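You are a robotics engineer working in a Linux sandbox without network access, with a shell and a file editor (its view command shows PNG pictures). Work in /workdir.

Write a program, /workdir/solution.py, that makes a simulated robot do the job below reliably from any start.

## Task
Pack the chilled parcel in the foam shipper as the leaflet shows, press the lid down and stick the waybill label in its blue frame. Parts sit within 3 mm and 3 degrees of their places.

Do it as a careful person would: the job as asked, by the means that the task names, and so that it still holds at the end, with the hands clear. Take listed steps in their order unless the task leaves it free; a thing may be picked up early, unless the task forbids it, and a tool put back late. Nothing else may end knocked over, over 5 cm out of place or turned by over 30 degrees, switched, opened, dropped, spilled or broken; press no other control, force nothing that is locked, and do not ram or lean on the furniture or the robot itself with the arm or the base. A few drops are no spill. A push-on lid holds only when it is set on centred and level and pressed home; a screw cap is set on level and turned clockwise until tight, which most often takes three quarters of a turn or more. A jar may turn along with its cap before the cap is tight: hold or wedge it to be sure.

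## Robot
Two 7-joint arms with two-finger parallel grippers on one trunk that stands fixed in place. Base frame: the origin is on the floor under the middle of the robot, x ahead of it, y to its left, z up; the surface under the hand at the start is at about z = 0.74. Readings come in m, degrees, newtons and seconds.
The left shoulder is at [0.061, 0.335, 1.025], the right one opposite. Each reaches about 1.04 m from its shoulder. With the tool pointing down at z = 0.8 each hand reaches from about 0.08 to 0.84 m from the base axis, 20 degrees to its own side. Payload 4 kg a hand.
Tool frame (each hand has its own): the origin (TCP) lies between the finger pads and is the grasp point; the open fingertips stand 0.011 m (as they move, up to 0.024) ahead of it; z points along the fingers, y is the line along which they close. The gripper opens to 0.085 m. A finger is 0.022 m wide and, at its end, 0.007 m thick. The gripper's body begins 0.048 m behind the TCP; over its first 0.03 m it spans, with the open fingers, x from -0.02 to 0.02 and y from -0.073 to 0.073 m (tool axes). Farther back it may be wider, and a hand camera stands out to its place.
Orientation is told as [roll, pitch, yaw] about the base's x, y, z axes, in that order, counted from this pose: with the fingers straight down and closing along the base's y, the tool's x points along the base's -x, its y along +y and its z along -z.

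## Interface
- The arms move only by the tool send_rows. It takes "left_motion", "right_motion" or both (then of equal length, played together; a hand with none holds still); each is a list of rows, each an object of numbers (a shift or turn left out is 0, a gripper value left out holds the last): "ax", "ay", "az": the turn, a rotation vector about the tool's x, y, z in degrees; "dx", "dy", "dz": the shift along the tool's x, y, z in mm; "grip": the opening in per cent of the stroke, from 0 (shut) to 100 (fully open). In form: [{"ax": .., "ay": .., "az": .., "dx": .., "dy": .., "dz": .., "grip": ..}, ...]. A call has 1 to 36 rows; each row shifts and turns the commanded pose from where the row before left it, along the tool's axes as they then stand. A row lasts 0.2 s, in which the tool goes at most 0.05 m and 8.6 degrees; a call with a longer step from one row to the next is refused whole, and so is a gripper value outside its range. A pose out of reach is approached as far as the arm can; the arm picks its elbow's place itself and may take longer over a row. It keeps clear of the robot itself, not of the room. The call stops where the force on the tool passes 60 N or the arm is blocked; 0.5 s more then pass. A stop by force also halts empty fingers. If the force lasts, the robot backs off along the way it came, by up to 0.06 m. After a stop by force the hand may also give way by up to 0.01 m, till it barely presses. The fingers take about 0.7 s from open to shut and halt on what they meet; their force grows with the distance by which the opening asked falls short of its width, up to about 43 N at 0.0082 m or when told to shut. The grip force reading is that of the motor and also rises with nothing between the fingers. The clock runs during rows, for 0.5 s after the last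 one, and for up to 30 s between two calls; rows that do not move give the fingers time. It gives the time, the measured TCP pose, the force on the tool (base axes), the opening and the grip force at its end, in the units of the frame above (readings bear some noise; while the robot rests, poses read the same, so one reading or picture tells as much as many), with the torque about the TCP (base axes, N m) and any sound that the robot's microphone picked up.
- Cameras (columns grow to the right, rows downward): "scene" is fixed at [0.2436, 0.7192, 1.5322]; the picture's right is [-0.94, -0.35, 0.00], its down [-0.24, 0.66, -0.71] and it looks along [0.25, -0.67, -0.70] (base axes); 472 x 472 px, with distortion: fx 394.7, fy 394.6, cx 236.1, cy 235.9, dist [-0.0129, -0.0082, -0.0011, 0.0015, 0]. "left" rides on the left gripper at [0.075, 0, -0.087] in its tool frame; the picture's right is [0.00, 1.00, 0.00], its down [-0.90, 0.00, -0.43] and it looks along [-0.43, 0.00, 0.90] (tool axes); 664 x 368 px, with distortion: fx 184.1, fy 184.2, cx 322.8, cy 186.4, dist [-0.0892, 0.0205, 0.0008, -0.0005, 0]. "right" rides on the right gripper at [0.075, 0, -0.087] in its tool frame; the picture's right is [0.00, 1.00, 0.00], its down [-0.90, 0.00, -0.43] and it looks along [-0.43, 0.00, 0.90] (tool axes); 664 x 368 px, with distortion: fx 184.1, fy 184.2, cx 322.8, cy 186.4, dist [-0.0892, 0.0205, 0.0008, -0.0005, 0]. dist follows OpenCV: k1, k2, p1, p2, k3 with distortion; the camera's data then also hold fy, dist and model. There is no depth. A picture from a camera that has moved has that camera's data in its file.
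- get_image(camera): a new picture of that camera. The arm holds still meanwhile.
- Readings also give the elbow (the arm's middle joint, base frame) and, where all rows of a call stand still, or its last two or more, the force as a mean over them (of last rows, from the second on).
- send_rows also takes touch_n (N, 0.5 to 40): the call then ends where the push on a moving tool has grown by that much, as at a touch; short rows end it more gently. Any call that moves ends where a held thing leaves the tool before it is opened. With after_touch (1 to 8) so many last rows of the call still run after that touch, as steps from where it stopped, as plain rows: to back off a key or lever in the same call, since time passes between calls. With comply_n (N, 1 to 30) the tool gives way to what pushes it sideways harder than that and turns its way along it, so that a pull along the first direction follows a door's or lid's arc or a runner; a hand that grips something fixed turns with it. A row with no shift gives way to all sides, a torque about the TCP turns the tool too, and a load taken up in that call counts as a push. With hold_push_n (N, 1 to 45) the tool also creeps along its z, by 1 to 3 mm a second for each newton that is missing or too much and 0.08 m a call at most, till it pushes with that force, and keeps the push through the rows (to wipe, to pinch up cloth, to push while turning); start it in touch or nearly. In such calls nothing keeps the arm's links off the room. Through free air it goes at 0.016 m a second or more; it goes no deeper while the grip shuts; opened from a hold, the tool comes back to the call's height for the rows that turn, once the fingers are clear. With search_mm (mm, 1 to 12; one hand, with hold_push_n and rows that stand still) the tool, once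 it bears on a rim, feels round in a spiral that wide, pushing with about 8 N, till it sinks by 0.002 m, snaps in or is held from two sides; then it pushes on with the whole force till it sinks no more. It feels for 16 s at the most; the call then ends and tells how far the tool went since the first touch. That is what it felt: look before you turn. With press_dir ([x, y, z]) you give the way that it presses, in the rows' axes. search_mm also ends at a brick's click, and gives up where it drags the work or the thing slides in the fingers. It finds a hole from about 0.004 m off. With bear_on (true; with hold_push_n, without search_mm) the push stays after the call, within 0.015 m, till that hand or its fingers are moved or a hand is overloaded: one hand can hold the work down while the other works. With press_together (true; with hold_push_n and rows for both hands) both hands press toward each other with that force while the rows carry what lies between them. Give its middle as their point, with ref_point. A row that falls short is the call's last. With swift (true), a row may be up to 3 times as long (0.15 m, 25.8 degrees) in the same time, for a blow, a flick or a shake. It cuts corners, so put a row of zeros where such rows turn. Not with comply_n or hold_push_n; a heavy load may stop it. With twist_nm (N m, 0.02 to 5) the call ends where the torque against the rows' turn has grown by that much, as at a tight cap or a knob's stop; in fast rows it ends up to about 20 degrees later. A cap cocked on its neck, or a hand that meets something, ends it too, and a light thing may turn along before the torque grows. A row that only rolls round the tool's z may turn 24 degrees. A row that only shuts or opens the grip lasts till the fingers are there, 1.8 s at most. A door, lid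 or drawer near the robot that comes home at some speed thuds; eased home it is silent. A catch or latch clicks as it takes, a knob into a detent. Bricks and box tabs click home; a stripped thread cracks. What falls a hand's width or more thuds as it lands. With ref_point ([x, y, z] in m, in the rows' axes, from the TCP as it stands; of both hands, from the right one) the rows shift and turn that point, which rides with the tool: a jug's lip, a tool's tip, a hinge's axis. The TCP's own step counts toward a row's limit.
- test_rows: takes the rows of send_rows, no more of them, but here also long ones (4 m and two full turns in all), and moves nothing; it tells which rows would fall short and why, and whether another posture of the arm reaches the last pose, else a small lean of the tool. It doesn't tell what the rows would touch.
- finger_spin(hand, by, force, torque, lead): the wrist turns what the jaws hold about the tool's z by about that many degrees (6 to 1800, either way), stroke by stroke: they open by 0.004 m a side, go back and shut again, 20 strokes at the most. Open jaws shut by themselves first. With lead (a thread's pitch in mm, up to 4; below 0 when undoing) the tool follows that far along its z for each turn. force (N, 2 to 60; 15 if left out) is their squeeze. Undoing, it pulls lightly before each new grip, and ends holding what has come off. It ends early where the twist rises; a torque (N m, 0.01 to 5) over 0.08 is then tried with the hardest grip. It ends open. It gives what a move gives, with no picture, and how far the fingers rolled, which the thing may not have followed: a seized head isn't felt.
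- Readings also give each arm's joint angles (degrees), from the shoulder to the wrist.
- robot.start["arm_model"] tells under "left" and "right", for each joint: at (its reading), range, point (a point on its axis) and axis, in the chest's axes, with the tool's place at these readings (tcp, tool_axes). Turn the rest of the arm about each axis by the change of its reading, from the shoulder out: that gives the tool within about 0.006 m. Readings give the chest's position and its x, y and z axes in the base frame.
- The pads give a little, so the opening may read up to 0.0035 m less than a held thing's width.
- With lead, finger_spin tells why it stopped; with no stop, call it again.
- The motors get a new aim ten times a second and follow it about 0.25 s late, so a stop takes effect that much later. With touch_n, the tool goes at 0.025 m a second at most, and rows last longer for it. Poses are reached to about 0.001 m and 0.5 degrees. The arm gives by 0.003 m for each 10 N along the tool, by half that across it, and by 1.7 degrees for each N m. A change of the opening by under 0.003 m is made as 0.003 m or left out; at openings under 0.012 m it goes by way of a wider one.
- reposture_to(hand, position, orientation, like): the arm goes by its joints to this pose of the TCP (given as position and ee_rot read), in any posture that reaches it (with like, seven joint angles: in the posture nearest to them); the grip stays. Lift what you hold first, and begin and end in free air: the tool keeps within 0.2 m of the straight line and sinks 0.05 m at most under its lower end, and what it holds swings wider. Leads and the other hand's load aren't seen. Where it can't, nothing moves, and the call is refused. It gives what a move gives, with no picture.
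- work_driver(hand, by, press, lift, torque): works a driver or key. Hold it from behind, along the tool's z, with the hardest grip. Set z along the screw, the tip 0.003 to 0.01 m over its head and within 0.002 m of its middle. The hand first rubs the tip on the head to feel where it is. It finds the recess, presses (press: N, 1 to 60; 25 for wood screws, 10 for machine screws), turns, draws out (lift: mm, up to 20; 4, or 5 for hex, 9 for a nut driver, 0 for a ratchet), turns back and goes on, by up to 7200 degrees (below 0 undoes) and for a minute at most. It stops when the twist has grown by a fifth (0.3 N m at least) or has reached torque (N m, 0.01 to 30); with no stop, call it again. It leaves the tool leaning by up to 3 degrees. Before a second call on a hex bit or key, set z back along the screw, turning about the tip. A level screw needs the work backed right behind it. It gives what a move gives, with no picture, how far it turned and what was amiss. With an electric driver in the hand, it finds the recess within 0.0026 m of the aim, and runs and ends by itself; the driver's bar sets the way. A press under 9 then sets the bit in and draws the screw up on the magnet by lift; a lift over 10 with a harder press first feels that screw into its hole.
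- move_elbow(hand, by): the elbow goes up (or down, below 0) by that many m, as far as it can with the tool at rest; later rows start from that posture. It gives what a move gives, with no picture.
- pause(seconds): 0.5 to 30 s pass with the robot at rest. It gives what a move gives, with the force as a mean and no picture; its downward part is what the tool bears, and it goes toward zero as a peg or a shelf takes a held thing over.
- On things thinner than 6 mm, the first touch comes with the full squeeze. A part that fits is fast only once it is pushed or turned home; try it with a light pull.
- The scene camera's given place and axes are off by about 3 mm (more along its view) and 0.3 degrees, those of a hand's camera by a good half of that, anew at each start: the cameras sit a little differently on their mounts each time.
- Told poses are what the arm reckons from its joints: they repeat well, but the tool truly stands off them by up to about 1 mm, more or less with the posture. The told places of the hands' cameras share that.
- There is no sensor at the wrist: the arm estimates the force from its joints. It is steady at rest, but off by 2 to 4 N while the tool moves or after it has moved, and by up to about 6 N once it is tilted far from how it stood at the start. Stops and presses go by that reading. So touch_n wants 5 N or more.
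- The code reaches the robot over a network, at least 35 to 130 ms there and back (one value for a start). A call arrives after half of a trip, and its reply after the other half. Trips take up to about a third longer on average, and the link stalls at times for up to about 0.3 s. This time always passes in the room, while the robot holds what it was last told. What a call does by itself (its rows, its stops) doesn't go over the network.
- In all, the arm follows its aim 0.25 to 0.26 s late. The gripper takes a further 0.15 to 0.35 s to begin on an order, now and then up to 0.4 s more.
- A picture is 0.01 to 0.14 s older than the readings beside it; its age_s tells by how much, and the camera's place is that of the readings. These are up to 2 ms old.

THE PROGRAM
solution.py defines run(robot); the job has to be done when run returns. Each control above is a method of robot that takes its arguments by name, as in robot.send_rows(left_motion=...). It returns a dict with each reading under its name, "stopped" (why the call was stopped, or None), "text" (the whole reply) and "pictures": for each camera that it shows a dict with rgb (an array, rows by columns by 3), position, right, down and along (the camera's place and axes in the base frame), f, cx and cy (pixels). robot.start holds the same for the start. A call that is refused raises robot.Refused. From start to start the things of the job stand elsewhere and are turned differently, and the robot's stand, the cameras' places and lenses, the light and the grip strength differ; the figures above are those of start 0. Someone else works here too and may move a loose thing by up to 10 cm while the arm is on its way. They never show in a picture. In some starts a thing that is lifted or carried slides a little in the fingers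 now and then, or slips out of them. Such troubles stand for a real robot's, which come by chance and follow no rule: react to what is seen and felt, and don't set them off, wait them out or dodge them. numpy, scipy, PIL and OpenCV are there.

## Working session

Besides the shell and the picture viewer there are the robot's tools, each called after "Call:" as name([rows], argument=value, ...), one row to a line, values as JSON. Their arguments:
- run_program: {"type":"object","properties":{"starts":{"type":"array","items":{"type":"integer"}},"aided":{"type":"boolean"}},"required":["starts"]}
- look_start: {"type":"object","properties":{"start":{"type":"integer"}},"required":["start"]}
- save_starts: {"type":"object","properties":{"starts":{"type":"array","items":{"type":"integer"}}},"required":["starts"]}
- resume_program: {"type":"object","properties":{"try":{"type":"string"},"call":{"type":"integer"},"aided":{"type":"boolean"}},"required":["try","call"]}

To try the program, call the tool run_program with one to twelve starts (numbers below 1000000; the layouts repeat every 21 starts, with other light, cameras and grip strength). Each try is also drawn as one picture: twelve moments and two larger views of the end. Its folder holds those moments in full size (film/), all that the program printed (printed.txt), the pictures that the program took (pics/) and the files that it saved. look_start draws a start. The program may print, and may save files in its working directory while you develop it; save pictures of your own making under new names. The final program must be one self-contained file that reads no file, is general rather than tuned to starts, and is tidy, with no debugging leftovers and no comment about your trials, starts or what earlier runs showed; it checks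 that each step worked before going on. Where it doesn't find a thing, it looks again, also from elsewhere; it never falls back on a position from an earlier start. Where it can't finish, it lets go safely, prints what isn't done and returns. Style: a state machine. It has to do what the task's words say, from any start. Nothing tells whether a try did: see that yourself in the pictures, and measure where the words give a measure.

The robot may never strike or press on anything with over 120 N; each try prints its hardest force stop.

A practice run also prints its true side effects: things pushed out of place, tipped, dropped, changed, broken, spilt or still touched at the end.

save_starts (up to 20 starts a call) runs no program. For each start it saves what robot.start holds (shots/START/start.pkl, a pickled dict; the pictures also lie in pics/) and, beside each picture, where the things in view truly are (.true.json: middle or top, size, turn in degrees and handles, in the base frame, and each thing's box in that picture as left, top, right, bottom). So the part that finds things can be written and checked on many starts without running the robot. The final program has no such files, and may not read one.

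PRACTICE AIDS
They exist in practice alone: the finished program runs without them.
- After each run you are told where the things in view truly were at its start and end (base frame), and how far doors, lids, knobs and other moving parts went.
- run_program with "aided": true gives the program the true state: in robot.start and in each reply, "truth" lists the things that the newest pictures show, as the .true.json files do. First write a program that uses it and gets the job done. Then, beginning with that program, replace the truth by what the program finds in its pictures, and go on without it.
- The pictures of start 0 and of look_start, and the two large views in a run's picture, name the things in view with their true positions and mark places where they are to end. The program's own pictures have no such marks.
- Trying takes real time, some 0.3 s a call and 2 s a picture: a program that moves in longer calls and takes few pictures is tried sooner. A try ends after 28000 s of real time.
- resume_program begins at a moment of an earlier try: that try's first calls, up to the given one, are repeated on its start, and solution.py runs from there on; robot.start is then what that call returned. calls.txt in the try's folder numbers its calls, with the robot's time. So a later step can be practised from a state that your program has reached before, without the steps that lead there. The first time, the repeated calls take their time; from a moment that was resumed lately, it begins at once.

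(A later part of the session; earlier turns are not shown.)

```bash
cd /workdir && cat src/p20_kin.py src/p25_hand.py src/p30_view.py src/p35_fit.py
```

```text
# ---------------------------------------------------------------- arm kinematics

def spin_z(a):
    c, s, o = np.cos(a), np.sin(a), np.zeros_like(a)
    return np.stack([c, -s, o, s, c, o, o, o, o + 1], -1).reshape(a.shape + (3, 3))


def spin_y(a):
    c, s, o = np.cos(a), np.sin(a), np.zeros_like(a)
    return np.stack([c, o, s, o, o + 1, o, -s, o, c], -1).reshape(a.shape + (3, 3))


class Kinematics:
    """A shoulder-elbow-wrist model of one arm, taken from the arm model that the robot tells."""

    SWIVELS = np.radians(np.arange(-80.0, 81.0, 8.0))

    def __init__(self, model, chest):
        self.model, self.chest = model, chest
        self.limits = np.array(model["range"], float)
        tool, points, axes = self.forward(np.zeros(7))
        self.shoulder = np.array([points[0][0], points[0][1], points[1][2]])
        self.upper = points[3][2] - points[1][2]
        self.fore = points[5][2] - points[3][2]
        self.hand = tool.p[2] - points[5][2]
        self.signs = np.sign(axes[:, 1] + axes[:, 2])
        self.flange = tool.R
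        self.outward = np.sign(self.shoulder[1])

    def forward(self, q):
        """The tool's pose, and each joint's point and axis, at these joint angles."""
        m, link, points, axes = self.model, self.chest, [], []
        for point, axis, zero, angle in zip(m["point"], m["axis"], m["at"], q):
            points.append(link.at(point))
            axes.append(link.R @ unit(axis))
            R = turn(axis, angle - zero)
            link = link @ Pose(np.array(point) - R @ point, R)
        return link @ Pose(m["tcp"], np.array(m["tool_axes"]).T), np.array(points), np.array(axes)

    def wrist(self, pose):
        """Where the wrist is for a tool pose, counted from the shoulder."""
        return pose.p - self.hand * pose.R[:, 2] - self.shoulder

    def posture(self, pose, longest=0.722):
        """The easiest joint angles for a pose and their cost, or (None, inf) if it is out of reach."""
        wrist = self.wrist(pose)
        d = np.linalg.norm(wrist)
        if not 0.275 < d < longest:
            return None, np.inf
        n = wrist / d
        top = unit(UP - n * n[2])
        side = np.cross(top, n) * self.outward
        along = (d * d + self.upper ** 2 - self.fore ** 2) / (2 * d)
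        swivel = self.SWIVELS[:, None]
        elbow = n * along + np.sqrt(self.upper ** 2 - along ** 2) * (top * np.cos(swivel) + side * np.sin(swivel))
        a1, a2 = np.arctan2(elbow[:, 1], elbow[:, 0]), np.arccos(elbow[:, 2] / self.upper)
        R = spin_z(a1) @ spin_y(a2)
        fore = np.einsum("nji,nj->ni", R, (wrist - elbow) / self.fore)
        a3, a4 = np.arctan2(fore[:, 1], fore[:, 0]), np.arccos(np.clip(fore[:, 2], -1, 1))
        W = (R @ spin_z(a3) @ spin_y(a4)).transpose(0, 2, 1) @ pose.R @ self.flange.T
        a5, a6 = np.arctan2(W[:, 1, 2], W[:, 0, 2]), np.arccos(np.clip(W[:, 2, 2], -1, 1))
        a7 = np.arctan2(W[:, 2, 1], -W[:, 2, 0])
        both = [(a1, a2, a3, a4, a5, a6, a7), (a1, a2, a3, a4, a5 + np.pi, -a6, a7 + np.pi)]
        q = wrap(np.degrees(np.vstack([np.stack(a, 1) for a in both]))) * self.signs
        room = np.minimum(q - self.limits[:, 0], self.limits[:, 1] - q)
        cost = (np.tile((np.degrees(self.SWIVELS) - 12) / 40, 2) ** 2 + (q[:, 4] / 100) ** 4 + (q[:, 6] / 140) ** 4
                + (np.clip(20 - np.abs(q[:, 5]), 0, None) / 20) ** 2
                + (np.clip(20 - room, 0, None) ** 2).sum(1) / 150 + (max(d - 0.68, 0) / 0.03) ** 2)
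        cost[room.min(1) < 5] = np.inf
        best = int(np.argmin(cost))
        return (q[best], float(cost[best])) if np.isfinite(cost[best]) else (None, np.inf)


# ---------------------------------------------------------------- the hand's shape

def box_corners(x, y, z):
    return np.array([(a, b, c) for a in x for b in y for c in z], float)


def circle(radius, z, count=28):
    return np.array([radius * heading(360 * (k + 0.5) / count) + z * UP for k in range(count)])


def tip_ahead(opening):
    """How far the fingertips stand ahead of the TCP: they swing forward as they shut."""
    return np.sqrt(0.05715 ** 2 - (opening / 2 - 0.005) ** 2) - 0.0325


def finger_sections(opening):
    """Cross sections of one finger from its tip back to the palm, each as four corners in tool axes."""
    y, tip = opening / 2, tip_ahead(opening)
    rows = [(tip, y, y + 0.007, 0.011), (tip - 0.019, y, y + 0.010, 0.011), (tip - 0.036, y, y + 0.016, 0.014),
            (tip - 0.050, 0.6 * y, y + 0.030, 0.020), (-0.062, 0.0, 0.054 + 0.45 * y, 0.020),
            (-0.085, 0.0, 0.054 + 0.45 * y, 0.020)]
    return [box_corners((-x, x), (inner, outer), (z,)) for z, inner, outer, x in rows]


@functools.lru_cache(maxsize=None)
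def hand_points(opening):
    """Points over the fingers, palm, wrist and camera in tool axes, for checking the room around them."""
    s = finger_sections(opening)
    finger = np.vstack([a + (b - a) * t for a, b in zip(s, s[1:]) for t in (0, 0.33, 0.67)] + s[-1:])
    finger = np.vstack([finger, finger * [0, 1, 1]])
    return np.vstack([finger, finger * [1, -1, 1]]
                     + [circle(r, -z, 12) for z, r in ((0.085, 0.038), (0.12, 0.044), (0.17, 0.047),
                                                       (0.22, 0.047), (0.27, 0.047), (0.32, 0.05))]
                     + [box_corners((0.058,), (-0.02, 0.02), (-0.092,)),
                        box_corners((0.092,), (-0.02, 0.02), (-0.076,)),
                        box_corners((0.106,), (-0.02, 0.02), (-0.105,)),
                        box_corners((0.085,), (-0.046, 0, 0.046), (-0.150, -0.185)),
                        box_corners((-0.062,), (-0.025, 0.025), (-0.090, -0.135))])


# ---------------------------------------------------------------- pictures

def ramp(value, low, high):
    return np.clip((value - low) / (high - low), 0, 1)


def excess(a, b):
    return (a - b) / (a + b + 8)


# Picture planes in which edges are looked for, and masks that tell how much a pixel is of a colour.
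PLANES = {
    "light": lambda r, g, b: 0.45 * r + 0.4 * g + 0.15 * b,
    "red": lambda r, g, b: r - g,
    "yellow": lambda r, g, b: g - b,
    "blue": lambda r, g, b: b - r,
    "brown": lambda r, g, b: r - b,
    "is white": lambda r, g, b: ramp(np.minimum(r, b), 105, 140),
    "is paper": lambda r, g, b: ramp(cv2.dilate(np.minimum(r, b), np.ones((2, 2))), 125, 175),
    "is red": lambda r, g, b: ramp(excess(r, g), 0.2, 0.3),
    "is yellow": lambda r, g, b: ramp(excess(np.minimum(r, g), b), 0.3, 0.42),
    "is blue": lambda r, g, b: ramp(excess(b, r), 0.21, 0.3),
    "is ink": lambda r, g, b: ramp(b - r - cv2.medianBlur(b - r, 5), 2, 14),
    "is brown": lambda r, g, b: (ramp(excess(r, b), 0.06, 0.14) * ramp(excess(r, g), 0.03, 0.07)
                                 * ramp(excess(r, g), 0.32, 0.24) * ramp(excess(g, b), 0.48, 0.38)),
}
TABLE_COLOUR = np.array([91.0, 108.0, 120.0])


class View:
    """One picture with its camera. `mount` corrects the camera's told place, in the camera's own axes;
    `gain` evens out its colours; `clear` marks the pixels that show the room."""

    def __init__(self, picture, mount=None, gain=1.0):
        self.rgb = (np.asarray(picture["rgb"]) * gain).astype(np.float32)
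        axes = np.column_stack([picture["right"], picture["down"], picture["along"]])
        self.told = Pose(picture["position"], Rotation.from_matrix(axes).as_matrix())
        self.camera = self.told @ (mount or Pose())
        self.focal = np.array([picture["f"], picture.get("fy", picture["f"])])
        self.centre = np.array([picture["cx"], picture["cy"]])
        self.dist = np.asarray(picture.get("dist", np.zeros(5)), float)
        self.clear = np.zeros(self.rgb.shape[:2], np.float32)
        self.clear[2:-2, 2:-2] = 1
        self.planes = {}

    def pixels(self, q):
        """Pixels of points in the camera's axes; those behind it land far outside the picture."""
        ahead = q[..., 2] > 0.01
        xy = np.clip(q[..., :2] / np.where(ahead, q[..., 2], 1.0)[..., None], -5, 5)
        x, y = xy[..., 0], xy[..., 1]
        k1, k2, p1, p2, k3 = self.dist
        r = x * x + y * y
        g = 1 + r * (k1 + r * (k2 + r * k3))
        bent = np.stack([x * g + 2 * p1 * x * y + p2 * (r + 2 * x * x),
                         y * g + 2 * p2 * x * y + p1 * (r + 2 * y * y)], -1)
        return np.where((ahead & (r < 6))[..., None], bent * self.focal + self.centre, -1000.0)

    def project(self, points):
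        return self.pixels(self.camera.local(points))

    def hide(self, points, margin=3):
        """Marks the picture of the convex body round these points as not clear."""
        share = np.linspace(0, 1, 4)[:, None, None, None]
        uv = self.project((points[:, None] * share + points[None] * (1 - share)).reshape(-1, 3))
        uv = uv[uv[:, 0] > -999]
        if len(uv) > 2:
            hull = cv2.convexHull(np.round(uv).astype(np.int32))
            cv2.fillConvexPoly(self.clear, hull, 0)
            cv2.polylines(self.clear, [hull], True, 0, 2 * margin)

    def hide_fingers(self, tool, opening):
        sections = finger_sections(opening)
        for a, b in zip(sections, sections[1:]):
            for side in (1, -1):
                self.hide(tool.at(np.vstack([a, b]) * [1, side, 1]))
        self.hide(tool.at(box_corners((-0.02, 0.02), (-0.02, 0.02), (-0.085, -0.050))))

    def plane(self, name):
        if name not in self.planes:
            self.planes[name] = np.ascontiguousarray(PLANES[name](*cv2.split(self.rgb)), np.float32)
        return self.planes[name]

    @staticmethod
    def sample(image, uv):
        uv = np.asarray(uv, np.float32)
        if uv.ndim == 3:
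            return cv2.remap(image, uv, None, cv2.INTER_LINEAR)
        return cv2.remap(image, uv[None], None, cv2.INTER_LINEAR)[0]

    def sees(self, points):
        return self.sample(self.clear, self.project(points)) > 0.99

    def table_colours(self):
        """The colours of the pixels that look like the bare table."""
        x, y = np.meshgrid(np.arange(0.28, 0.8, 0.012), np.arange(-0.5, 0.45, 0.012))
        points = np.column_stack([x.ravel(), y.ravel(), np.full(x.size, TABLE)])
        colours = self.sample(self.rgb, self.project(points))[self.sees(points)]
        blueness = excess(colours[:, 2], colours[:, 0])
        return colours[(blueness > 0.03) & (blueness < 0.26) & (colours[:, 1] > 1.05 * colours[:, 0])]


# ---------------------------------------------------------------- fitting shapes to pictures

class Edges:
    """Points on a thing's edges, in its own axes, each with the edge's direction and the side on which
    the picture plane is brighter."""

    def __init__(self, plane, points, along, bright, least=3.0):
        self.plane, self.points, self.along, self.bright, self.least = plane, points, along, bright, least

    def only(self, keep):
        return Edges(self.plane, self.points[keep], self.along[keep], self.bright[keep], self.least)


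def rectangle(plane, half, z, bright_inside=True, pitch=0.006, trim=0.004):
    """The edges of a level rectangle."""
    points, along, inward = [], [], []
    for axis in (0, 1):
        run = np.linspace(trim - half[axis], half[axis] - trim, max(3, int(2 * half[axis] / pitch)))
        t, n = np.eye(3)[axis], np.eye(3)[1 - axis]
        for sign in (-1, 1):
            points.append(run[:, None] * t + sign * half[1 - axis] * n + z * UP)
            along.append(np.tile(t, (len(run), 1)))
            inward.append(np.tile(-sign * n, (len(run), 1)))
    return Edges(plane, np.vstack(points), np.vstack(along), np.vstack(inward) * (1 if bright_inside else -1))


def silhouette(plane, pieces, eye, pitch=0.003):
    """The outline, seen from `eye`, of convex pieces that are brighter than what lies behind them."""
    ahead = unit(np.vstack(pieces).mean(0) - eye)
    across = np.linalg.svd(ahead[None])[2][1:]

    def flat(points):
        return (100 * (points - eye) @ across.T / np.maximum((points - eye) @ ahead, 1e-3)[:, None]).astype(np.float32)

    rings = [piece[cv2.convexHull(flat(piece), returnPoints=False)[:, 0]] for piece in pieces]
    points, along, bright = [], [], []
    for ring, piece in zip(rings, pieces):
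        others = [flat(other) for other in rings if other is not ring]
        for a, b in zip(ring, np.roll(ring, -1, 0)):
            count = max(1, round(np.linalg.norm(b - a) / pitch))
            run = a + (b - a) * ((np.arange(count) + 0.5) / count)[:, None]
            for point, (u, v) in zip(run, flat(run).tolist()):
                if all(cv2.pointPolygonTest(other, (u, v), True) < -0.3 for other in others):
                    points.append(point)
                    along.append(b - a)
                    bright.append(piece.mean(0) - point)
    points, along, bright = (np.reshape(v, (-1, 3)) for v in (points, along, bright))
    return Edges(plane, points, unit(along), unit(bright), least=6.0)


class Trace:
    """Where a picture shows a thing's edges: each point's step, looked for within `reach` pixels across it."""

    def __init__(self, view, edges, pose, reach):
        self.view, self.looked = view, 0
        self.points, self.uv, self.normal = np.zeros((0, 3)), np.zeros((0, 2)), np.zeros((0, 2))
        if len(edges.points):
            edges = edges.only(view.sees(pose.at(edges.points)))
        if len(edges.points):
            self.measure(edges, pose, reach)

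    def measure(self, edges, pose, reach):
        view, world = self.view, pose.at(edges.points)
        uv = view.project(world)
        along = unit(view.project(world + 1e-4 * edges.along @ pose.R.T) - uv + 1e-9)
        normal = along[:, ::-1] * [1, -1]
        side = ((view.project(world + 1e-4 * edges.bright @ pose.R.T) - uv) * normal).sum(1)
        normal *= np.where(side < 0, -1, 1)[:, None]
        steps = np.arange(-reach - 1.5, reach + 1.51, 0.5)
        line = uv[:, None] + steps[:, None] * normal[:, None]
        profile = sum(view.sample(view.plane(edges.plane), line + k * along[:, None]) for k in (-0.7, 0, 0.7)) / 3
        slope = (profile[:, 4:] + profile[:, 3:-1] - profile[:, 1:-3] - profile[:, :-4]) / 3
        clear = view.sample(view.clear, line[:, 3:-3]) > 0.99
        steps, rows = steps[3:-3], np.arange(len(uv))
        peaks = slope[:, 1:-1] * (clear & (slope[:, 1:-1] >= slope[:, :-2]) & (slope[:, 1:-1] > slope[:, 2:]))
        best = np.argmax(peaks * np.exp(-0.5 * (steps / reach) ** 2), 1)
        before, at, after = (slope[rows, best + k] for k in range(3))
        offset = steps[best] + 0.25 * np.clip((after - before) / np.maximum(2 * at - before - after, 1e-6), -1, 1)
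        found = peaks[rows, best] > edges.least
        self.looked = len(uv)
        self.points, self.uv, self.normal = edges.points[found], (uv + offset[:, None] * normal)[found], normal[found]

    def misses(self, pose, camera=None):
        seen = self.view.pixels((camera or self.view.camera).local(pose.at(self.points)))
        return ((seen - self.uv) * self.normal).sum(1)


def traces(shape, pose, views, reach):
    found = [Trace(view, edges, pose, reach) for view in views for edges in shape(pose.local(view.camera.p))]
    return [t for t in found if t.looked]


def solve(misses, start, scale, rounds=3):
    """Robust least squares. `misses(x)` is in pixels; x counts in expected spreads, which hold it near 0."""
    x = np.array(start, float)
    for _ in range(rounds):
        r = misses(x)
        J = np.column_stack([(misses(x + 1e-3 * e) - r) / 1e-3 for e in np.eye(len(x))])
        w = 1 / (1 + (r / scale) ** 2) ** 2
        x -= np.linalg.solve(J.T @ (J * w[:, None]) + np.eye(len(x)), J.T @ (w * r) + x)
    return x


def freedoms(*ways):
    """The ways in which a fit may move a thing: ("shift", direction, metres) or ("turn", axis, degrees)."""
    return np.array([np.r_[unit(v) * size, 0, 0, 0] if way == "shift" else np.r_[0, 0, 0, unit(v) * np.radians(size)]
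                     for way, v, size in ways])


ON_LEVEL = freedoms(("shift", (1, 0, 0), 0.01), ("shift", (0, 1, 0), 0.01), ("turn", UP, 8))


class Fit:
    """A shape fitted to pictures: its pose, how many edge points could be seen and the share that agree."""

    def __init__(self, shape, guess, views, free=ON_LEVEL, reaches=(5, 3, 2)):
        x, self.pose, found = np.zeros(len(free)), guess, []
        for reach in reaches:
            found = traces(shape, self.pose, views, reach)
            if not found:
                break
            x = solve(lambda x: np.concatenate([t.misses(guess.nudged(x @ free)) for t in found]), x, reach / 2.5)
            self.pose = guess.nudged(x @ free)
        self.seen = sum(t.looked for t in found)
        self.share = sum(int((np.abs(t.misses(self.pose)) < 1.0).sum()) for t in found) / max(self.seen, 1)

    def good(self, share=0.55, seen=20):
        return self.share >= share and self.seen >= seen


def calibrate(views, shape, guess, mount):
    """Finds a hand camera's mount error from its pictures of a level thing. Gives it and the thing's pose."""
    spread = np.array([0.002, 0.002, 0.002, 0.004, 0.004, 0.004])
    x = np.r_[np.r_[mount.p, np.radians(turn_vector(mount.R))] / spread, np.zeros(3)]

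    def unpack(x):
        return Pose().nudged(x[:6] * spread), guess.nudged(x[6:] @ ON_LEVEL)

    def misses(x):
        mount, pose = unpack(x)
        return np.concatenate([np.zeros(0)] + [t.misses(pose, t.view.told @ mount) for t in found])

    for reach in (8, 6, 4, 2, 2):
        mount, pose = unpack(x)
        for view in views:
            view.camera = view.told @ mount
        found = traces(shape, pose, views, reach)
        x = solve(misses, x, reach / 3)
    return unpack(x)


class Layer:
    """A level cut through a thing, for the search: a rounded rectangle with a band that shows the mask's
    colour and a band that doesn't. Bands count from the outline outward."""

    def __init__(self, mask, z, half, radius=0.0, shows=(-1, -0.001), lacks=(0.003, 0.010), centre=0.0):
        self.mask, self.z, self.half, self.radius = mask, z, np.array(half), radius
        self.shows, self.lacks, self.centre = shows, lacks, centre

    def kernel(self, yaw, cell):
        n = int((np.hypot(*self.half) + abs(self.centre) + 0.014) / cell)
        fine = (np.arange(-3 * n - 1, 3 * n + 2) * cell / 3).astype(np.float32)
        c, s = np.float32(heading(yaw)[:2])
        a = np.abs(fine[:, None] * c + fine * s - np.float32(self.centre)) - np.float32(self.half[0] - self.radius)
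        b = np.abs(fine * c - fine[:, None] * s) - np.float32(self.half[1] - self.radius)
        d = np.hypot(np.maximum(a, 0), np.maximum(b, 0)) + np.minimum(np.maximum(a, b), 0) - self.radius
        shows, lacks = ((d > low) & (d < high) for low, high in (self.shows, self.lacks))
        kernel = (shows / shows.sum() - lacks / lacks.sum()).astype(np.float32)
        return 9 * cv2.resize(kernel, (2 * n + 1, 2 * n + 1), interpolation=cv2.INTER_AREA)


def search(layers, yaws, views, area, base, cell, count):
    """The likeliest places of a thing that stands on the level `base` within the area (x0, x1, y0, y1)."""
    rim = max(np.hypot(*layer.half) for layer in layers)
    xs, ys = np.arange(area[0] - rim, area[1] + rim, cell), np.arange(area[2] - rim, area[3] + rim, cell)
    grid = np.stack(np.meshgrid(xs, ys, [0.0], indexing="ij"), -1)[:, :, 0]
    maps = []
    for layer in layers:
        points = grid + UP * (base + layer.z)
        total, weight = np.zeros(grid.shape[:2], np.float32), np.full(grid.shape[:2], 0.01, np.float32)
        for view in views:
            uv, rays = view.project(points), view.camera.p - points
            w = view.sample(view.clear, uv) * rays[..., 2] / np.linalg.norm(rays, axis=-1) ** 2
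            total += w * view.sample(view.plane(layer.mask), uv)
            weight += w
        maps.append(total / weight)
    scores = np.array([sum(cv2.filter2D(level, -1, layer.kernel(yaw, cell), borderType=cv2.BORDER_CONSTANT)
                           for layer, level in zip(layers, maps)) for yaw in yaws]) / len(layers)
    best, which = scores.max(0), scores.argmax(0)
    inside = (grid[..., 0] >= area[0]) & (grid[..., 0] <= area[1]) & (grid[..., 1] >= area[2]) & (grid[..., 1] <= area[3])
    peaks = np.argwhere((best == ndimage.maximum_filter(best, int(0.03 / cell))) & (best > 0.15) & inside)
    peaks = sorted(peaks.tolist(), key=lambda ij: -best[ij[0], ij[1]])[:count]
    return [(Pose.flat(xs[i], ys[j], base, yaws[which[i, j]]), float(best[i, j])) for i, j in peaks]
```

```bash
cd /workdir && cat src/p40_kinds.py src/p60_plan.py src/p65_label.py
```

```text
# ---------------------------------------------------------------- the things of the job

def slab(half, bottom, top):
    return box_corners((-half[0], half[0]), (-half[1], half[1]), (bottom, top))


def facing(edges, eye, least):
    """Keeps the edges from whose dark side the eye looks, by at least the slope `least`."""
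    rays = eye - edges.points
    return edges.only(-(rays * edges.bright).sum(1) > least * rays[:, 2])


class Body:
    """An upright box in a thing's axes, with its upright edges rounded by `radius`."""

    def __init__(self, half, bottom, top, centre=(0, 0), radius=0.0):
        self.centre = np.array([*centre, (bottom + top) / 2])
        self.half, self.radius = np.array([*half, (top - bottom) / 2]), radius
        if radius:
            self.corners = np.vstack([circle(radius, bottom, 12), circle(radius, top, 12)])
        else:
            self.corners = slab(half, bottom, top) + [*centre, 0]

    def distance(self, points):
        q = np.abs(points - self.centre) - self.half + [self.radius, self.radius, 0]
        side = np.hypot(*np.maximum(q[:, :2], 0).T) + np.minimum(q[:, :2].max(1), 0) - self.radius
        return np.hypot(np.maximum(side, 0), np.maximum(q[:, 2], 0)) + np.minimum(np.maximum(side, q[:, 2]), 0)


class Kind:
    """What a kind of thing measures and looks like. `shape(eye)` gives the edges to fit, `layers` the cuts
    to search with, `period` the turn after which it looks the same (None: any)."""

    def __init__(self, name, bodies, shape, layers=(), period=180, base=TABLE):
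        self.name, self.bodies, self.shape = name, bodies, shape
        self.layers, self.period, self.base = layers, period, base
        self.corners = np.vstack([body.corners for body in bodies])
        self.size = np.hypot(*self.corners[:, :2].T).max()
        self.height = self.corners[:, 2].max()

    def spot(self, views, area, count, base=None):
        """Rough poses of such things in the area, each with a score."""
        large = self.size > 0.05
        yaws = np.arange(0, self.period, 4 if large else 10) if self.period else [0.0]
        return search(self.layers, yaws, views, area, base or self.base, 0.004 if large else 0.003, count)

    def find(self, views, area, count=1, guesses=(), base=None):
        """Up to `count` fits of such things standing in the area, the best first."""
        fits = [(Fit(self.shape, pose, views, reaches=(8, 4, 2, 2)), 0.6) for pose in guesses]
        for pose, score in self.spot(views, area, count + 3, base):
            # A single picture places a thing poorly along the line of sight.
            sight = unit((pose.p - views[0].camera.p) * [1, 1, 0])
            fits += [(Fit(self.shape, pose.moved(sight * shift), views, reaches=(8, 4, 2, 2)), score)
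                     for shift in ((0, -0.012, 0.012) if len(views) == 1 else (0,))]
        found = []
        for fit, _ in sorted(fits, key=lambda pair: -pair[0].share - pair[1]):
            if fit.good(0.45) and all(np.linalg.norm(fit.pose.p - other.pose.p) > 0.025 for other in found):
                found.append(fit)
        return found[:count]


SHIPPER_OUTSIDE = rectangle("light", SHIPPER_HALF, LEDGE)
SHIPPER_INSIDE = rectangle("light", CAVITY_HALF, LIP, bright_inside=False)
LABEL_EDGES = rectangle("light", LABEL_HALF, 0.0, pitch=0.004)
RACK_EDGES = rectangle("brown", RACK_HALF, RACK_TOP)
BOTTLE_PIECES = [np.vstack([circle(0.0175, 0.078), circle(0.0175, 0.058)]),
                 np.vstack([circle(0.017, 0.058), circle(0.026, 0.045), circle(0.026, 0.034)])]


def shipper_shape(eye):
    return [facing(SHIPPER_OUTSIDE, eye, -1.0), facing(SHIPPER_INSIDE, eye, 0.15)]


def rack_shape(eye):
    return [facing(RACK_EDGES, eye, -0.3)]


def bottle_kind(name, colour):
    bodies = [Body((r, r), bottom, top, radius=r)
              for r, bottom, top in ((0.026, 0, 0.047), (0.0215, 0.047, 0.053), (0.0175, 0.053, 0.078))]
    layers = [Layer("is " + colour, z, (r, r), r) for z, r in ((0.077, 0.0175), (0.042, 0.026))]
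    return Kind(name, bodies, lambda eye: [silhouette(colour, BOTTLE_PIECES, eye)], layers, None)


def divider_kind(name, length):
    half = (length / 2, 0.0015)
    top = rectangle("brown", half, 0.044, pitch=0.004, trim=0.001)
    return Kind(name, [Body(half, 0, 0.044)], lambda eye: [top])


def lid_kind(width):
    """The lid, squeezed to this share of its width."""
    half, frame, handle = (np.multiply(half, (1, width)) for half in (SHIPPER_HALF, FRAME_HALF, HANDLE_HALF))
    line = np.multiply(FRAME_LINE / 2, (1, width))
    edges = [rectangle("light", half, LID_TOP), rectangle("blue", frame + line, LID_TOP, trim=0.007),
             rectangle("blue", frame - line, LID_TOP, bright_inside=False, trim=0.007)]
    bodies = [Body(half, 0, LID_TOP)] + [Body(handle, LID_TOP, HANDLE_TOP, (s * HANDLE_AT, 0)) for s in SIDES]
    return Kind("lid", bodies, lambda eye: edges,
                [Layer("is white", LID_TOP, half, shows=(-0.03, -0.002)),
                 Layer("is ink", LID_TOP, frame, shows=(-0.002, 0.002), lacks=(0.006, 0.012))])


WALL = 0.0175 / 2
SHIPPER = Kind("shipper",
               [Body(SHIPPER_HALF, 0, FLOOR)]
               + [Body((SHIPPER_HALF[0], WALL), 0, LIP, (0, s * (CAVITY_HALF[1] + WALL))) for s in SIDES]
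               + [Body((WALL, SHIPPER_HALF[1]), 0, LIP, (s * (CAVITY_HALF[0] + WALL), 0)) for s in SIDES]
               + [Body((0.0035, CAVITY_HALF[1]), 0, WALL_TOP, (s * CROSS_WALL, 0)) for s in SIDES],
               shipper_shape,
               [Layer("is white", LEDGE, SHIPPER_HALF, shows=(-0.015, -0.002)),
                Layer("is white", LIP, CAVITY_HALF, shows=(0.001, 0.008), lacks=(-0.010, -0.002))])
LID, SQUEEZED_LID = lid_kind(1.0), lid_kind(0.6)
LABEL = Kind("waybill label", [Body(LABEL_HALF, 0, 0.0005)], lambda eye: [LABEL_EDGES],
             [Layer("is paper", 0.0, LABEL_HALF, shows=(-0.012, -0.001))], base=TABLE + LABEL_LEVEL)
RACK = Kind("divider rack", [Body(RACK_HALF, 0, 0.013)], rack_shape,
            [Layer("is brown", RACK_TOP, RACK_HALF, shows=(-0.03, -0.002))])
CHILLI = bottle_kind("chilli sauce bottle", "red")
HONEY = bottle_kind("honey bottle", "yellow")
BRICK = Kind("ice brick", [Body((0.0275, 0.0095), 0, 0.068)],
             lambda eye: [silhouette("blue", [slab((0.027, 0.009), 0.0005, 0.0675)], eye)],
             [Layer("is blue", z, (0.0275, 0.0095)) for z in (0.066, 0.035, 0.003)])
LONG_DIVIDER = divider_kind("long divider", 0.179)
SHORT_DIVIDER = divider_kind("short divider", 0.118)


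# ---------------------------------------------------------------- grasps and places

class Place:
    """Where a part belongs, in the shipper's axes; it passes the rim shifted by `bias`.
    A place that isn't `packed` is a spot on the table, in the base's axes."""

    def __init__(self, kind, x, y, yaw=0.0, z=FLOOR, bias=(0, 0, 0), packed=True):
        self.kind, self.pose, self.bias, self.packed = kind, Pose.flat(x, y, z, yaw), np.array(bias, float), packed


PACKING = ([Place(LONG_DIVIDER, 0, 0)]
           + [Place(SHORT_DIVIDER, 0.030 * a, 0, 90) for a in SIDES]
           + [Place(HONEY, 0, 0.0304 * b) for b in SIDES]
           + [Place(CHILLI, 0.0604 * a, 0.0304 * b) for a in SIDES for b in SIDES]
           + [Place(BRICK, 0.1075 * a, 0.0305 * b, 90, bias=(-0.002 * a, -0.001 * b, 0)) for a in SIDES for b in SIDES]
           + [Place(LID, 0, 0, z=LEDGE)])
LABEL_PLACE = Place(LABEL, 0, 0, z=LEDGE + LID_TOP)


class Grasp:
    """A way to hold a thing. The pads meet it at `x` along it and reach from the height `low` up to its top;
    `side` and `pitch` turn the hand in the thing's axes; a divider may be tipped by `lean` in its rack."""

    def __init__(self, kind, width, opening, release, low, side, pitch, x=0.0, lean=0.0, cost=0.0):
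        self.width, self.opening, self.release = width, opening, release
        self.depth = kind.height - low
        axes, swing = hand_axes(side, pitch), np.radians(pitch)
        back = self.depth / 2 * np.cos(swing)
        contact = np.array([x, 0, low + back * np.cos(swing) + 0.011 * abs(np.sin(swing))])
        self.tool = Pose(contact - (tip_ahead(width) - back) * axes[:, 2], axes)
        self.tipped = Pose(R=turn((1, 0, 0), lean))
        self.cost = cost + abs(pitch) / 12 + (pitch / 30) ** 2 + (pitch < 0) + abs(lean) / 3


def divider_grasps(kind, offsets):
    return [Grasp(kind, 0.003, 0.020, 0.014, low, side, pitch, x, lean, cost) for low, cost in ((0.014, 0), (0.022, 4))
            for side in (0, 180) for x in offsets for pitch in (0, 12, 24, 33, 42, -12, -24)
            for lean in (0, 3, -3, 6, -6, 9, -9)]


def bottle_grasps(kind):
    return [Grasp(kind, 0.035, 0.055, 0.047, 0.059, side, pitch) for side in range(0, 360, 30)
            for pitch in (0, 12, 24, 36, -15, -30)]


PITCHES = (0, 10, 20, 30, 40, -10, -20, -30)
GRASPS = {
    LONG_DIVIDER: divider_grasps(LONG_DIVIDER, (0.0,)),
    SHORT_DIVIDER: divider_grasps(SHORT_DIVIDER, (-0.030, -0.021, 0.021, 0.030)),
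    CHILLI: bottle_grasps(CHILLI),
    HONEY: bottle_grasps(HONEY),
    BRICK: [Grasp(BRICK, 0.019, 0.036, 0.026, 0.0495, side, pitch) for side in (0, 180) for pitch in PITCHES],
    LID: [Grasp(LID, 0.041, FULL_OPENING, FULL_OPENING, LID_TOP + 0.001, side, pitch, x) for side in (0, 180)
          for x in (-HANDLE_AT, HANDLE_AT) for pitch in PITCHES],
}
# Grasps that only serve to set a thing down nearer by.
SPARE_GRASPS = {BRICK: [Grasp(BRICK, 0.055, 0.075, 0.07, 0.04, side, pitch) for side in (90, 270) for pitch in PITCHES]}


class Plan:
    """One part's move: the arm and grasp that take it, and its place, turned by `spin`."""

    def __init__(self, arm, thing, grasp, place, spin, cost):
        self.arm, self.thing, self.grasp, self.place, self.spin, self.cost = arm, thing, grasp, place, spin, cost
        self.in_hand = grasp.tool.inv()

    def pick(self):
        return self.thing.pose @ self.grasp.tipped @ self.grasp.tool

    def note_hold(self, tool):
        """Notes where the thing sits in fingers that have shut on it at this pose: they square it to the pads."""
        self.in_hand.p[[0, 2]] = tool.local(self.thing.pose.p)[[0, 2]]

    def held_kind(self):
        return SQUEEZED_LID if self.thing.kind is LID and self.arm.width < 0.06 else self.thing.kind

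    def held_corners(self):
        return (self.arm.pose @ self.in_hand).at(self.held_kind().corners)

    def target(self, room):
        frame = room.one(SHIPPER).pose if self.place.packed else Pose()
        return frame @ self.place.pose @ Pose.flat(0, 0, 0, self.spin)

    def put(self, room):
        return self.target(room) @ self.in_hand.inv()


def effort(room, arm, tool, opening, thing):
    """How awkward it is for the hand to come down to a pose: infinite if it is out of reach or blocked."""
    cost = arm.kinematics.posture(tool, 0.727)[1] + (min(0, arm.kinematics.outward * tool.p[1] + 0.08) / 0.08) ** 2
    if np.isfinite(cost):
        cost += arm.kinematics.posture(tool.raised(0.04), 0.733)[1]
    if np.isfinite(cost):
        gaps = room.gaps(tool.at(hand_points(opening)), thing, heed=0.015)
        cost += np.inf if gaps.min() < 0.001 else 4 * ((1 - np.minimum(gaps, 0.015) / 0.015) ** 2).sum()
    return cost


def best_plan(room, arms, thing, grasps, target, place):
    """The easiest way to take a thing to the target pose, or None."""
    best, known = None, {}
    for arm in arms:
        for grasp in sorted(grasps, key=lambda grasp: grasp.cost):
            least = best.cost if best else np.inf
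            cost = grasp.cost + 1.5 * arms.index(arm)
            if cost < least:
                cost += effort(room, arm, thing.pose @ grasp.tipped @ grasp.tool, grasp.opening, thing)
            for spin in range(0, 360, thing.kind.period or 30) if cost < least else ():
                tool = target @ Pose.flat(0, 0, 0, spin) @ grasp.tool
                key = (arm.hand, *np.round(tool.p, 4), *np.round(tool.R[:, 0], 3))
                if key not in known:
                    known[key] = effort(room, arm, tool, grasp.release, thing)
                if cost + known[key] < least:
                    least = cost + known[key]
                    best = Plan(arm, thing, grasp, place, spin, least)
    return best


def staging_plan(room, arms, thing, target):
    """A way to set a thing down on a free spot from which it can be packed, or None."""
    kind = thing.kind
    spots = [Pose.flat(x, y, TABLE, yaw) for x in np.arange(0.34, 0.7, 0.04) for y in np.arange(-0.44, 0.45, 0.04)
             for yaw in (0, 45, 90, 135)[:4 if kind.period else 1]]
    spots.sort(key=lambda spot: np.linalg.norm(spot.p - thing.pose.p))
    free = (spot for spot in spots if np.sort(room.gaps(spot.at(kind.corners) + 0.02 * UP, thing))[1:2].min(initial=1) > 0.035)
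    for spot in itertools.islice(free, 40):
        place = Place(kind, *spot.p[:2], spot.yaw, TABLE, packed=False)
        plan = best_plan(room, arms, thing, GRASPS[kind] + SPARE_GRASPS.get(kind, []), spot, place)
        if plan and best_plan(room, arms, Thing(kind, spot), GRASPS[kind], target, place):
            return plan
    return None


# ---------------------------------------------------------------- handling the label

LABEL_BITE = 0.018                      # how far the fingers reach over the label's short edge
LABEL_FREE = 2 * LABEL_HALF[0] - LABEL_BITE - 0.002
LABEL_OPENING = 0.028


def label_hold(x, height, slope, flip, swing=0.0):
    """A hand that holds a sheet by its faces, in the axes of the label or its frame: the fingertips are at x and
    `height`, and point along x and down by `slope`. `flip` tells on which side the camera is."""
    axes = hand_axes(swing + 90 * flip, 0, flip * (90 - slope))
    return Pose(np.array([x, 0, height]) - tip_ahead(0) * axes[:, 2], axes)


class LabelPlan:
    """The label's move: the arm, its pinch on the feeder, and the end of the frame from which it is laid."""

    def __init__(self, arm, flip, slope, swing, end, lay_slope):
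        self.arm, self.end = arm, Pose.flat(0, 0, LID_TOP, end)
        self.pinch = label_hold(LABEL_BITE - LABEL_HALF[0], 0, slope, flip, swing)
        # The label hangs from the fingers. They come down in an arc round its far edge, which lays it out.
        arc = [(LABEL_HALF[0] + 0.003 - LABEL_FREE * np.cos(a), LABEL_FREE * np.sin(a))
               for a in np.radians(np.linspace(70, 9, 16))]
        self.laying = [label_hold(x, height, lay_slope, flip, swing) for x, height in [(arc[0][0], 0.135)] + arc]

    def frame(self, room):
        return room.one(LID).pose @ self.end


def label_plan(room, arms):
    """The easiest way to take the label to its frame, or None."""
    label, best, least = room.one(LABEL), None, np.inf
    for arm, flip, swing in itertools.product(arms, SIDES, (0, 12, -12, 24, -24)):
        pinches, lays = [], []
        for slope in (15, 25, 35):
            tool = label.pose @ LabelPlan(arm, flip, slope, swing, 0, 40).pinch
            cost = sum(effort(room, arm, tool.moved(-back * label.pose.R[:, 0]), LABEL_OPENING, label) for back in (0, 0.03))
            pinches.append((cost / 2 + slope / 6, slope))
        for end, slope in itertools.product((0, 180), range(40, 81, 8)):
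            plan = LabelPlan(arm, flip, 15, swing, end, slope)
            cost = sum(effort(room, arm, plan.frame(room) @ plan.laying[k], 0.0, label) for k in (0, -1))
            lays.append((cost / 2 + slope / 4, end, slope))
        cost = min(pinches)[0] + min(lays)[0] + abs(swing) / 2
        if cost < least:
            best, least = LabelPlan(arm, flip, min(pinches)[1], swing, *min(lays)[1:]), cost
    return best


def lookout(room, arm, spot, holder_poses):
    """A pose from which the arm's camera sees a spot, out of the way of the other hand, or None."""
    other = spatial.KDTree(np.vstack([pose.at(hand_points(LABEL_OPENING)) for pose in holder_poses]))
    options = []
    for side, distance in itertools.product(range(0, 360, 20), (0.10, 0.13)):
        pose = Pose(spot - distance * heading(side) + 0.06 * UP, hand_axes(side, 35))
        gap = other.query(pose.at(hand_points(FULL_OPENING)))[0].min()
        if gap > 0.05:
            options.append((effort(room, arm, pose, FULL_OPENING, None) + 0.6 / gap + 50 * distance, pose))
    cost, pose = min(options, key=lambda option: option[0], default=(np.inf, None))
    return pose if np.isfinite(cost) else None


def ink(view, pose, half):
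    """The print on a level patch, one value a millimetre: how much darker it is than its paper."""
    xs, ys = (np.arange(-round(1000 * h), round(1000 * h) + 1) / 1000 for h in half)
    uv = view.project(pose.at(np.stack(np.meshgrid(xs, ys, [0.0], indexing="ij"), -1)[:, :, 0]))
    light = cv2.GaussianBlur(view.sample(np.ascontiguousarray(view.rgb[..., 2]), uv), (0, 0), 1.0) + 1
    paper = cv2.morphologyEx(light, cv2.MORPH_CLOSE, np.ones((17, 17)))
    return (1 - light / paper) * cv2.erode(view.sample(view.clear, uv), np.ones((5, 5)))


class Print:
    """The label's print, as a view shows it on the label at a known pose."""

    HALF, REACH = np.subtract(LABEL_HALF, 0.003), 0.02

    def __init__(self, view, pose):
        self.ink = ink(view, pose, self.HALF)

    def match(self, view, guess, start=-1.0):
        """The label's pose near the guess, from its print beyond x = start, and how well that agrees (0 to 1)."""
        skip = max(0, round(1000 * (start + self.HALF[0])))

        def trial(yaw):
            pose = guess @ Pose.flat(0, 0, 0, yaw)
            scores = cv2.matchTemplate(ink(view, pose, self.HALF + self.REACH)[skip:], self.ink[skip:], cv2.TM_CCOEFF_NORMED)
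            fine = cv2.resize(scores, None, fx=5, fy=5, interpolation=cv2.INTER_CUBIC)
            x, y = (np.array(np.unravel_index(fine.argmax(), fine.shape)) - 2) / 5000 - self.REACH
            return float(fine.max()), yaw, pose @ Pose((x, y, 0))

        rough = max(map(trial, range(-10, 11, 2)))[1]
        score, _, pose = max(map(trial, rough + np.arange(-1.5, 1.6, 0.25)))
        return pose, score
```

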